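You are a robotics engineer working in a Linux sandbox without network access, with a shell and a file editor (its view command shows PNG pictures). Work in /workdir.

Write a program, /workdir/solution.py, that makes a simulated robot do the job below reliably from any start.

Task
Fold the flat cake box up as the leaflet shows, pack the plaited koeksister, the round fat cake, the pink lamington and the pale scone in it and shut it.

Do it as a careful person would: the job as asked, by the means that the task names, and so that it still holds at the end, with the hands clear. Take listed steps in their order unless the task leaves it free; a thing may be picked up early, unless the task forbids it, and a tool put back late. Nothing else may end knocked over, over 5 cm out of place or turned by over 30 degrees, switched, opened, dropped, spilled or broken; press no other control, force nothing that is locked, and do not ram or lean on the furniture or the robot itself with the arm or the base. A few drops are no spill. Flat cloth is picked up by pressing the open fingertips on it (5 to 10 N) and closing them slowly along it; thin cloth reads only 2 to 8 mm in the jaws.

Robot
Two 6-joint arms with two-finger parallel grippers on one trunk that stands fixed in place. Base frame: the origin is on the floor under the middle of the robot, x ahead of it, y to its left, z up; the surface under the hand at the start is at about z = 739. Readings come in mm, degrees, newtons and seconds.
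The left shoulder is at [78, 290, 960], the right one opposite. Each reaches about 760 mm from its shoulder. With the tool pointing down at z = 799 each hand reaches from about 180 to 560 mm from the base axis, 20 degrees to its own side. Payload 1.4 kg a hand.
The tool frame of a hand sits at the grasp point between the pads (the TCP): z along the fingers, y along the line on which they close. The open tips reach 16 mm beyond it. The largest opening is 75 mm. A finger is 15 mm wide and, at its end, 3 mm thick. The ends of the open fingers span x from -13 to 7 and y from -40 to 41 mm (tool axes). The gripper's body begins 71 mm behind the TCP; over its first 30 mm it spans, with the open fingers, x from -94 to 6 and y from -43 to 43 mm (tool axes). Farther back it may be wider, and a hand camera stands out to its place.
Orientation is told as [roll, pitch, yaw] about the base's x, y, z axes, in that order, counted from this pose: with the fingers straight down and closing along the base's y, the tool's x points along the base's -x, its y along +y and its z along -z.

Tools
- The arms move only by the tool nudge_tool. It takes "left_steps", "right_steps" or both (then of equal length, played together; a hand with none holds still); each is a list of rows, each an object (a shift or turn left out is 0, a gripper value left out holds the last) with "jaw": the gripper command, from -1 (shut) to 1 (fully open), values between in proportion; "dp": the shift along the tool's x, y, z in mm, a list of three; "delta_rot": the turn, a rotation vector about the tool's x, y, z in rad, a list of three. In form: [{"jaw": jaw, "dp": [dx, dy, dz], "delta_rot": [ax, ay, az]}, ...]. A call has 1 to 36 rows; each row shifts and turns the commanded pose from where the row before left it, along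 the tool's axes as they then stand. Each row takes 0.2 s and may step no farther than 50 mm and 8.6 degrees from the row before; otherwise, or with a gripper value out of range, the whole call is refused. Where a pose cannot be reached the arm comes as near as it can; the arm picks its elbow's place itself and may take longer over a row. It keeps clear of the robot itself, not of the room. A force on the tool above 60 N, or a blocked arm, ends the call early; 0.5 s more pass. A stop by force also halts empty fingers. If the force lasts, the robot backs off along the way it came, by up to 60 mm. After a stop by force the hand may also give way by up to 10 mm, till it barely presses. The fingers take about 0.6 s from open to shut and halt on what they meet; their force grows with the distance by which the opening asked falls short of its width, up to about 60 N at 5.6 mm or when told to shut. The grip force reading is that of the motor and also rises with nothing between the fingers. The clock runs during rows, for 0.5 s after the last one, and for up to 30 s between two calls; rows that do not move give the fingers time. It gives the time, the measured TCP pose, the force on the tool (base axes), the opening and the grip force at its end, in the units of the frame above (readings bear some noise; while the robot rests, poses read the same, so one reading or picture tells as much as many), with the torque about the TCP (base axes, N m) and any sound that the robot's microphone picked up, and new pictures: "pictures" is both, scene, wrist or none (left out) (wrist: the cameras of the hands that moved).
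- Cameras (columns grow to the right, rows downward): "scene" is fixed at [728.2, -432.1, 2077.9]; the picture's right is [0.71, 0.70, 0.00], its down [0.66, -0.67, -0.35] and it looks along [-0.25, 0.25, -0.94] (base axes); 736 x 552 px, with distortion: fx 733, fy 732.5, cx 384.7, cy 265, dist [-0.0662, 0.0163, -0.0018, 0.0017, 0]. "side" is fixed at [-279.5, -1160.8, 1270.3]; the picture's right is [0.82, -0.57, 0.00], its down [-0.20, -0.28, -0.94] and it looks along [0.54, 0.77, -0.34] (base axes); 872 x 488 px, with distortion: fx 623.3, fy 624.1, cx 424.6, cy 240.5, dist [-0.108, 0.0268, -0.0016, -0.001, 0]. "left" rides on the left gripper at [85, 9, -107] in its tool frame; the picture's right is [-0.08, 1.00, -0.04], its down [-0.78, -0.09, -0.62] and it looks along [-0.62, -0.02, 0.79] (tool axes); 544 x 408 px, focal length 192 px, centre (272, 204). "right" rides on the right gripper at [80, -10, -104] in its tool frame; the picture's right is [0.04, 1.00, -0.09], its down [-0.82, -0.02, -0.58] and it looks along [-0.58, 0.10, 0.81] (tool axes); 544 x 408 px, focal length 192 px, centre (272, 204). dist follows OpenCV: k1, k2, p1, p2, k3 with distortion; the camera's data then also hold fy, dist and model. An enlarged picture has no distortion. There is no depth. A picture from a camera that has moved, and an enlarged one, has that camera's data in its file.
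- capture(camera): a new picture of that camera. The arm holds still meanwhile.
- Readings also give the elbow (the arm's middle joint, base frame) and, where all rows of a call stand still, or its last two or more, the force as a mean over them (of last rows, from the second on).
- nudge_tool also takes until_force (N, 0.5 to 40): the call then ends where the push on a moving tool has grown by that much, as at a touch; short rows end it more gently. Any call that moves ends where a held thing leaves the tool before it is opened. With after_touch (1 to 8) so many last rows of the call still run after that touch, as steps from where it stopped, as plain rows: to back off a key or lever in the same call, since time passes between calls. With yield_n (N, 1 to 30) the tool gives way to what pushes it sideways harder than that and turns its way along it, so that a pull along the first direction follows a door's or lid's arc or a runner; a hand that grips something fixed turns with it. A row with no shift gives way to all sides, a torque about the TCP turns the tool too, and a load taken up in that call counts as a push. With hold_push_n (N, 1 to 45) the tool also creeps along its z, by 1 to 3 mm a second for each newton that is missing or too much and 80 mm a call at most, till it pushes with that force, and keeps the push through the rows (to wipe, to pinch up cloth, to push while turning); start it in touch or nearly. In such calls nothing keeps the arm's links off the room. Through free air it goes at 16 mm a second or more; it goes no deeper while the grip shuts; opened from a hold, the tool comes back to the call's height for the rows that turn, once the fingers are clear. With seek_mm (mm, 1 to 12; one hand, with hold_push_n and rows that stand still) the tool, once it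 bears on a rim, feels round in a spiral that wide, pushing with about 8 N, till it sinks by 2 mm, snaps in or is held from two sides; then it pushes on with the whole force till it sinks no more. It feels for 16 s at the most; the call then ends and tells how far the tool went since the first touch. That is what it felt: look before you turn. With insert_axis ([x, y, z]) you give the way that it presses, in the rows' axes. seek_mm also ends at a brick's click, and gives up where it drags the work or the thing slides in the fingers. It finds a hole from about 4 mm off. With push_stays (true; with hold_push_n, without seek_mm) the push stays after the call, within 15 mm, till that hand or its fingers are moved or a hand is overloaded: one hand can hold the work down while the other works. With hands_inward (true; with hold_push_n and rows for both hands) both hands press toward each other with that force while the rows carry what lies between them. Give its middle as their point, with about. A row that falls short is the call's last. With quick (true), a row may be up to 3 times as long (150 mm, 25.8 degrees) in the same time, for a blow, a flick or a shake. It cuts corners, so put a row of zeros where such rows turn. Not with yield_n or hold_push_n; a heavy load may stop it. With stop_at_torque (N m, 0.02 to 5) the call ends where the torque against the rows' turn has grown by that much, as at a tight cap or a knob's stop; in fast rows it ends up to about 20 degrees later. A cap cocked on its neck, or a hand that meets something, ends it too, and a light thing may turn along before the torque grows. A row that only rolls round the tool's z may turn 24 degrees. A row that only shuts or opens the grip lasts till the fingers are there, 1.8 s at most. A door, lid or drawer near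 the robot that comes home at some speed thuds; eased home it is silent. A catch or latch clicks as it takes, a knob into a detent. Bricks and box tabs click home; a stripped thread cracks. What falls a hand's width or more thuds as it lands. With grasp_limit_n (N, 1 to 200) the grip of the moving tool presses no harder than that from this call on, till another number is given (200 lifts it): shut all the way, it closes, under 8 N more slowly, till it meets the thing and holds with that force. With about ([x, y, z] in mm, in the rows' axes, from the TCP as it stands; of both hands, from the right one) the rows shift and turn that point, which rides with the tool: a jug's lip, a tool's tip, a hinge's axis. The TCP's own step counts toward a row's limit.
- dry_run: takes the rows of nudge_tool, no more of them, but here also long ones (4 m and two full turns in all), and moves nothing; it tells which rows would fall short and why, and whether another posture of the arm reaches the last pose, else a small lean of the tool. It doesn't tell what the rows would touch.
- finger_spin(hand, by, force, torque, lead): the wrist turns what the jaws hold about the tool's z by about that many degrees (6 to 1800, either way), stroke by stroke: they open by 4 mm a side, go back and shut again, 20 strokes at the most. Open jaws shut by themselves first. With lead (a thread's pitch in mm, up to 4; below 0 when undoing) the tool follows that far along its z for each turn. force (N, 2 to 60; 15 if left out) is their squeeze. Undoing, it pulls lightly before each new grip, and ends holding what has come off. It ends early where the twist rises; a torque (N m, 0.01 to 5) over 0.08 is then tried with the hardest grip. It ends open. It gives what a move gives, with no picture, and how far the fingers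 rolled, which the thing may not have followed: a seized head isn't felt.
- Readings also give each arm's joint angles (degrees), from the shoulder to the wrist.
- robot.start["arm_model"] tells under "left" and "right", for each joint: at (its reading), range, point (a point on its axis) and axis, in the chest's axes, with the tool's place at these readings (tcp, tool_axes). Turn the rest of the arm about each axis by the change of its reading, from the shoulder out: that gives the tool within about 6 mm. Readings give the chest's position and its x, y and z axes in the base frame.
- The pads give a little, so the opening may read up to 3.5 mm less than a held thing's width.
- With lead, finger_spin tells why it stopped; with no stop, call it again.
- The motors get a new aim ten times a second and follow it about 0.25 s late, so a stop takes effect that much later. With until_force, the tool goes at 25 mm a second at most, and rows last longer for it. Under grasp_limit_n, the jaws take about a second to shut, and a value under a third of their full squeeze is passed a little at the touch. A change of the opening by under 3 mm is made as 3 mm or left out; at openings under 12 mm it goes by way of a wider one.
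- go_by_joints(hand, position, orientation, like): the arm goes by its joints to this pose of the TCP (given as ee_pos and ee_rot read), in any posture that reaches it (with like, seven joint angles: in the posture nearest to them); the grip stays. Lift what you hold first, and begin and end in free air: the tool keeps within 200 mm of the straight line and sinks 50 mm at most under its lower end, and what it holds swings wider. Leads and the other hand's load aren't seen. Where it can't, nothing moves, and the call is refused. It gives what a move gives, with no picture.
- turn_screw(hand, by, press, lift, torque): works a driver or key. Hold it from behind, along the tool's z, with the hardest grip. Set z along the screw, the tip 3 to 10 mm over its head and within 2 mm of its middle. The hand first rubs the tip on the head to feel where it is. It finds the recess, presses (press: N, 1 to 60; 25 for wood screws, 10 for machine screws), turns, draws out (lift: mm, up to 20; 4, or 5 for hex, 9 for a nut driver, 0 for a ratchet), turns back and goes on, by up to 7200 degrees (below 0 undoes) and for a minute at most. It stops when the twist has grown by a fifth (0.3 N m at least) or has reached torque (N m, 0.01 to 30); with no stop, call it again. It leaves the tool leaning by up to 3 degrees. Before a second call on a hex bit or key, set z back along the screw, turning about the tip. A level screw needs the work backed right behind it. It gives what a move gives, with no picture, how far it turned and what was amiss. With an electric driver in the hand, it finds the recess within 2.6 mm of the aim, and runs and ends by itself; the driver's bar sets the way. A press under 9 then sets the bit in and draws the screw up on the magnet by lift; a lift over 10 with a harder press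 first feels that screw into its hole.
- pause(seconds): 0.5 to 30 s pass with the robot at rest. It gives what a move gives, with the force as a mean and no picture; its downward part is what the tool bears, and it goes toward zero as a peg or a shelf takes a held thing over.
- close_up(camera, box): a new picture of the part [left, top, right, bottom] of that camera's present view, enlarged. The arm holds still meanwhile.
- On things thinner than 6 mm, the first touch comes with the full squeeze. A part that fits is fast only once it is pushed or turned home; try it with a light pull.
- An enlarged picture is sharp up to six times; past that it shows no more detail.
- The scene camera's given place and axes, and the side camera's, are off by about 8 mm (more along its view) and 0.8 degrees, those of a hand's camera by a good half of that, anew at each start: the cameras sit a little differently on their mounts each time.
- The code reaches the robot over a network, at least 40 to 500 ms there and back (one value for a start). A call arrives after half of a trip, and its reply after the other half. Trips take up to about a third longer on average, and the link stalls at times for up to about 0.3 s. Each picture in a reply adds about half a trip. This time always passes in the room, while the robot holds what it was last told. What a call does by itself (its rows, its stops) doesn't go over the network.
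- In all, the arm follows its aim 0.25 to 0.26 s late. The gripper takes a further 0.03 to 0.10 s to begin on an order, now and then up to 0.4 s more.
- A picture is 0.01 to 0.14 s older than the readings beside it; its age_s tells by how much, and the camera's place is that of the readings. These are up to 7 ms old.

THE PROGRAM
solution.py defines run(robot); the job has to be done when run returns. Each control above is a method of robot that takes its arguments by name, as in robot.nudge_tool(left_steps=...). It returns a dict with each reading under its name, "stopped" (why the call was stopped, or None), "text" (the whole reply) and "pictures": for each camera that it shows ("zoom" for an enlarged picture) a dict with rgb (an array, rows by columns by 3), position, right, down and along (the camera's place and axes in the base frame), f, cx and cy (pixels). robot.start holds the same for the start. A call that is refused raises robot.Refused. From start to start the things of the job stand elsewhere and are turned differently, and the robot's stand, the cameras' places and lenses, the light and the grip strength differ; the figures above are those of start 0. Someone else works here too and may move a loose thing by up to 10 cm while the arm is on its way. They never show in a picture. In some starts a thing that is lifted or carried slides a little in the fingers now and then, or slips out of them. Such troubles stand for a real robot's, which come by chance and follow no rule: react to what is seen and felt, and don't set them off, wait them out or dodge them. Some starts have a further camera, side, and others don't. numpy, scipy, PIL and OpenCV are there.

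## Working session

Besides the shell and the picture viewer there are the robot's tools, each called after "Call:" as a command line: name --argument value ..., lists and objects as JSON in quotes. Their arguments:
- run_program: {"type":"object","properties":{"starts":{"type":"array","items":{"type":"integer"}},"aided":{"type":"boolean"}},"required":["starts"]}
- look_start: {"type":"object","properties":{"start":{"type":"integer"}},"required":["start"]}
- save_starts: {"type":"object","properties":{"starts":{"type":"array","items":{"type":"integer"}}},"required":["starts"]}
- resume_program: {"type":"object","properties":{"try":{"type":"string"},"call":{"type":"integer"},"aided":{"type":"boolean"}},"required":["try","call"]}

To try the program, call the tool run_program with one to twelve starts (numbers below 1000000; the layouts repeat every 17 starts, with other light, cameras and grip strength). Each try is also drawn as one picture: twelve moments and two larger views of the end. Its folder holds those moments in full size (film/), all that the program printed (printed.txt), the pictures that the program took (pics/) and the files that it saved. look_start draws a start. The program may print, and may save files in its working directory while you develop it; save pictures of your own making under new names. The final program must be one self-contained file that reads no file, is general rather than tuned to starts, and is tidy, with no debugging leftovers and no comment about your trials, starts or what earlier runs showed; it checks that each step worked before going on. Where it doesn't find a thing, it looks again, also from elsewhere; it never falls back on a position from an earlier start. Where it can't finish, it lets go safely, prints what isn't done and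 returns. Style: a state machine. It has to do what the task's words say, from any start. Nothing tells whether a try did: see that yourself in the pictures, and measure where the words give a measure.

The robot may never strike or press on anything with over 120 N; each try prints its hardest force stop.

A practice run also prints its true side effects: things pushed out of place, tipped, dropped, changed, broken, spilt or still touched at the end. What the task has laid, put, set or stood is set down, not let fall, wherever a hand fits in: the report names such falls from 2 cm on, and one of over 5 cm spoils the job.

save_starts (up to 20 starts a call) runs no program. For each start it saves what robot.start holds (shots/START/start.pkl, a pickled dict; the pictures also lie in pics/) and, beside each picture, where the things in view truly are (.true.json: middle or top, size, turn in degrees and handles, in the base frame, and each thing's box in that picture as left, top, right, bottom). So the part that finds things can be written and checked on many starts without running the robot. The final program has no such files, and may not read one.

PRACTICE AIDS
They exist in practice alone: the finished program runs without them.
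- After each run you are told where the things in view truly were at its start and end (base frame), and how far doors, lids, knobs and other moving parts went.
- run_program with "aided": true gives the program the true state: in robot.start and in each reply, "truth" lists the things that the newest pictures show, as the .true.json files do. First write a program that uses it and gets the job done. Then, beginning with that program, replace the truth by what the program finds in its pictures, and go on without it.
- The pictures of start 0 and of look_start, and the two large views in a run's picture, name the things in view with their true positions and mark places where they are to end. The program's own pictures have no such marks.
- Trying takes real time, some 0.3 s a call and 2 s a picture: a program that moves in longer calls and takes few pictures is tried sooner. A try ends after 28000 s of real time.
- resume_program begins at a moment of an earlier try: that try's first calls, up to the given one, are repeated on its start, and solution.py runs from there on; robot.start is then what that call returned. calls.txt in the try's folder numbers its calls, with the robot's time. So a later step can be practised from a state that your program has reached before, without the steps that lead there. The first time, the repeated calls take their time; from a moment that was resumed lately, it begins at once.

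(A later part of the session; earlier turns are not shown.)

View /tmp/z093.png

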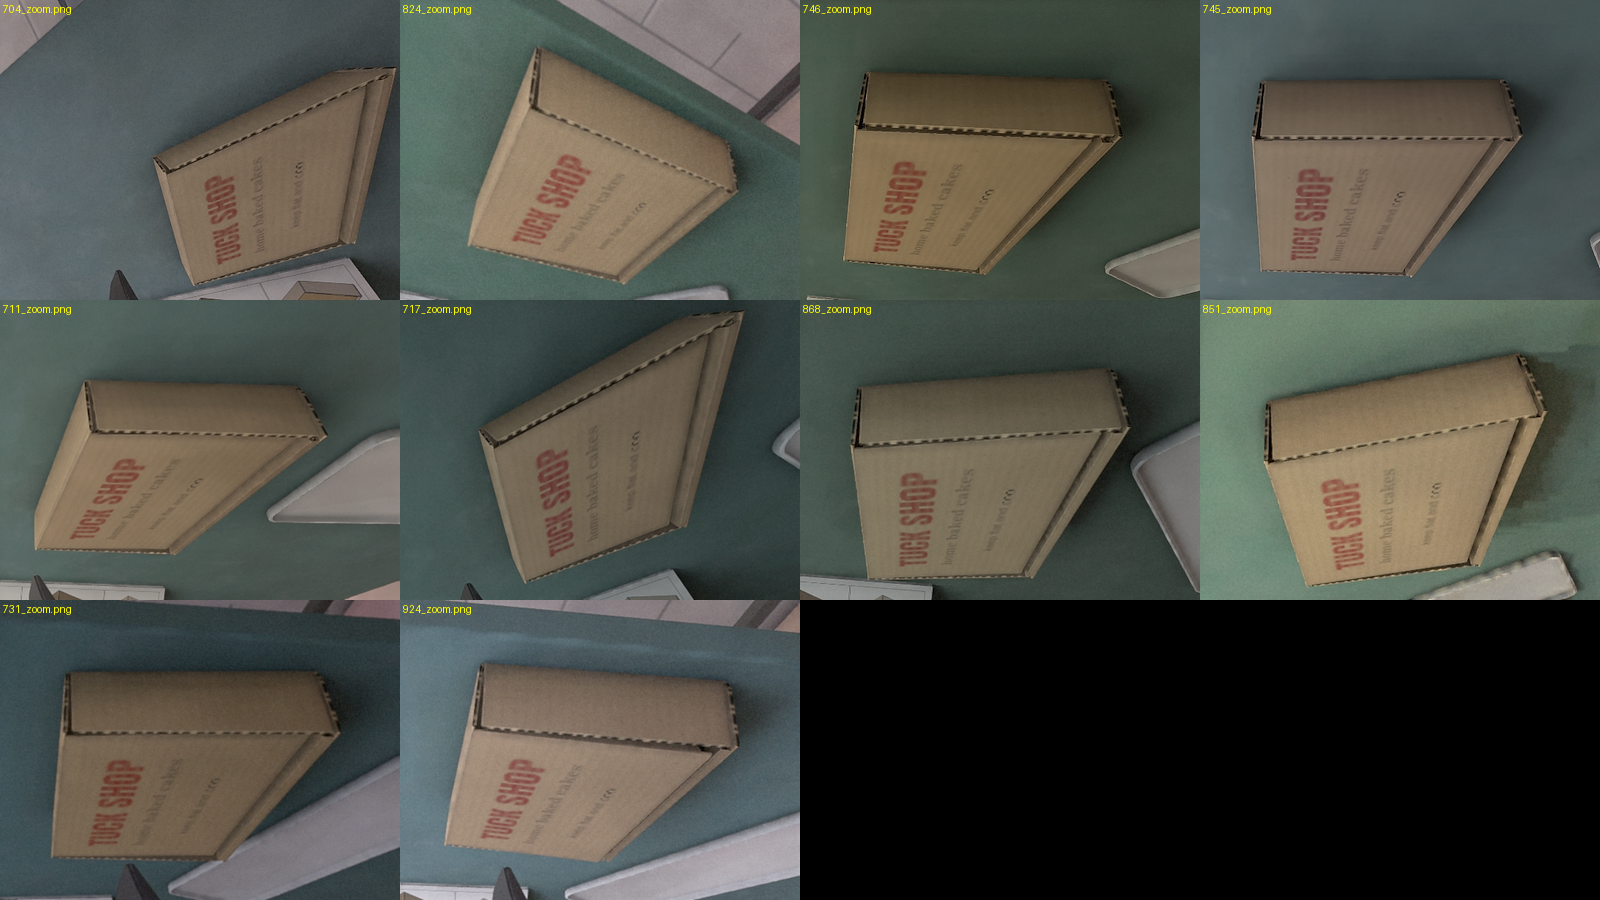

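```bash
cd /workdir && diff solution.py runs/093_start275/solution.py && echo "same as last run"; python3 -m py_compile solution.py && echo compiles; grep -n -E "^(import|from) " solution.py; echo "--- leftovers:"; grep -n -E "\blog\(|open\(|truth|pickle|imwrite|\.save|np\.load|TODO|debug|trial|run [0-9]|start [0-9]" solution.py; echo "--- prints:"; grep -n "print(" solution.py; echo "--- comments:"; grep -n "#" solution.py | cut -c1-170; tail -5 solution.py
```

```text
same as last run
compiles
7:import contextlib
8:import functools
9:import itertools
10:import re
11:from collections import Counter, namedtuple
13:import cv2
14:import numpy as np
15:from scipy import ndimage
16:from scipy.optimize import least_squares
17:from scipy.spatial.distance import cdist
18:from scipy.spatial.transform import Rotation
--- leftovers:
370:    logs = np.log(np.asarray(rgb, np.float32) + 6.0)
445:    trials = [pose(p=pivot) @ small_pose(np.r_[0, 0, 0, angles]) @ pose(p=-pivot) @ camera
447:    return max(trials, key=lambda trial: (view.sample(view.project(inner, trial), signed)
448:                                          - view.sample(view.project(outer, trial), signed)).sum())
560:    """One arm: what it reads, what it was last told, and how its readings differ from the truth."""
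1251:        trials = [self.pose @ slid((0, 0, angle)) for angle in range(-8, 9)]
1252:        (_, slack), where = max(((self.pictures[0].aim(Shape(T, self.folds), 50, 0.1), T) for T in trials), key=lambda trial: trial[0][0])
--- prints:
2065:        print("Not done: " + "; ".join(STATES[name][1] for name in undone) if undone else "The box is folded, packed and shut.")
2076:            print("Trouble in %s: %s" % (STATES[state.__name__][1], trouble))
--- comments:
20:# ---------------------------------------------------------------- geometry
106:# ---------------------------------------------------------------- arm kinematics
203:# ---------------------------------------------------------------- the box
205:# Box frame: origin on the table under the middle of the bottom, y toward the front wall, x along that wall.
330:# ---------------------------------------------------------------- pictures
496:# ---------------------------------------------------------------- moving the arms
509:# A place on a hand's way: its true pose, its opening (None: as before), and the force with which a part of it pushes.
886:# ---------------------------------------------------------------- what stands on the table
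981:# ---------------------------------------------------------------- getting to know an arm by its pictures of the flat blank
1080:# ---------------------------------------------------------------- following the box as it is folded
1342:# ---------------------------------------------------------------- folding card
1346:# For each crease: the places along it, and the pitches of the hand, from which to choose.
1770:# ---------------------------------------------------------------- the cakes
1772:# Length, width and height; the lamington may also stand on a narrow face.
1775:# Widths at several heights, both as shares of the whole; the round cakes are the fat cake, a dome, and the scone, a drum.
1779:# The seats leave room along the walls for the lid's wings and flap.
1783:# The more a hand is rolled, the higher up one of its fingers holds a cake.
2024:# ---------------------------------------------------------------- the job
2027:# Where a hand can't get at a crease, the box is slid to these changes of its place in turn.
2029:# For each state: how many turns it may take, and what isn't done if the job ends there.
2088:    # ---- looking
2143:    # ---- states
    return step(choices[-1])


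def run(robot):
    Job(robot).work()
```

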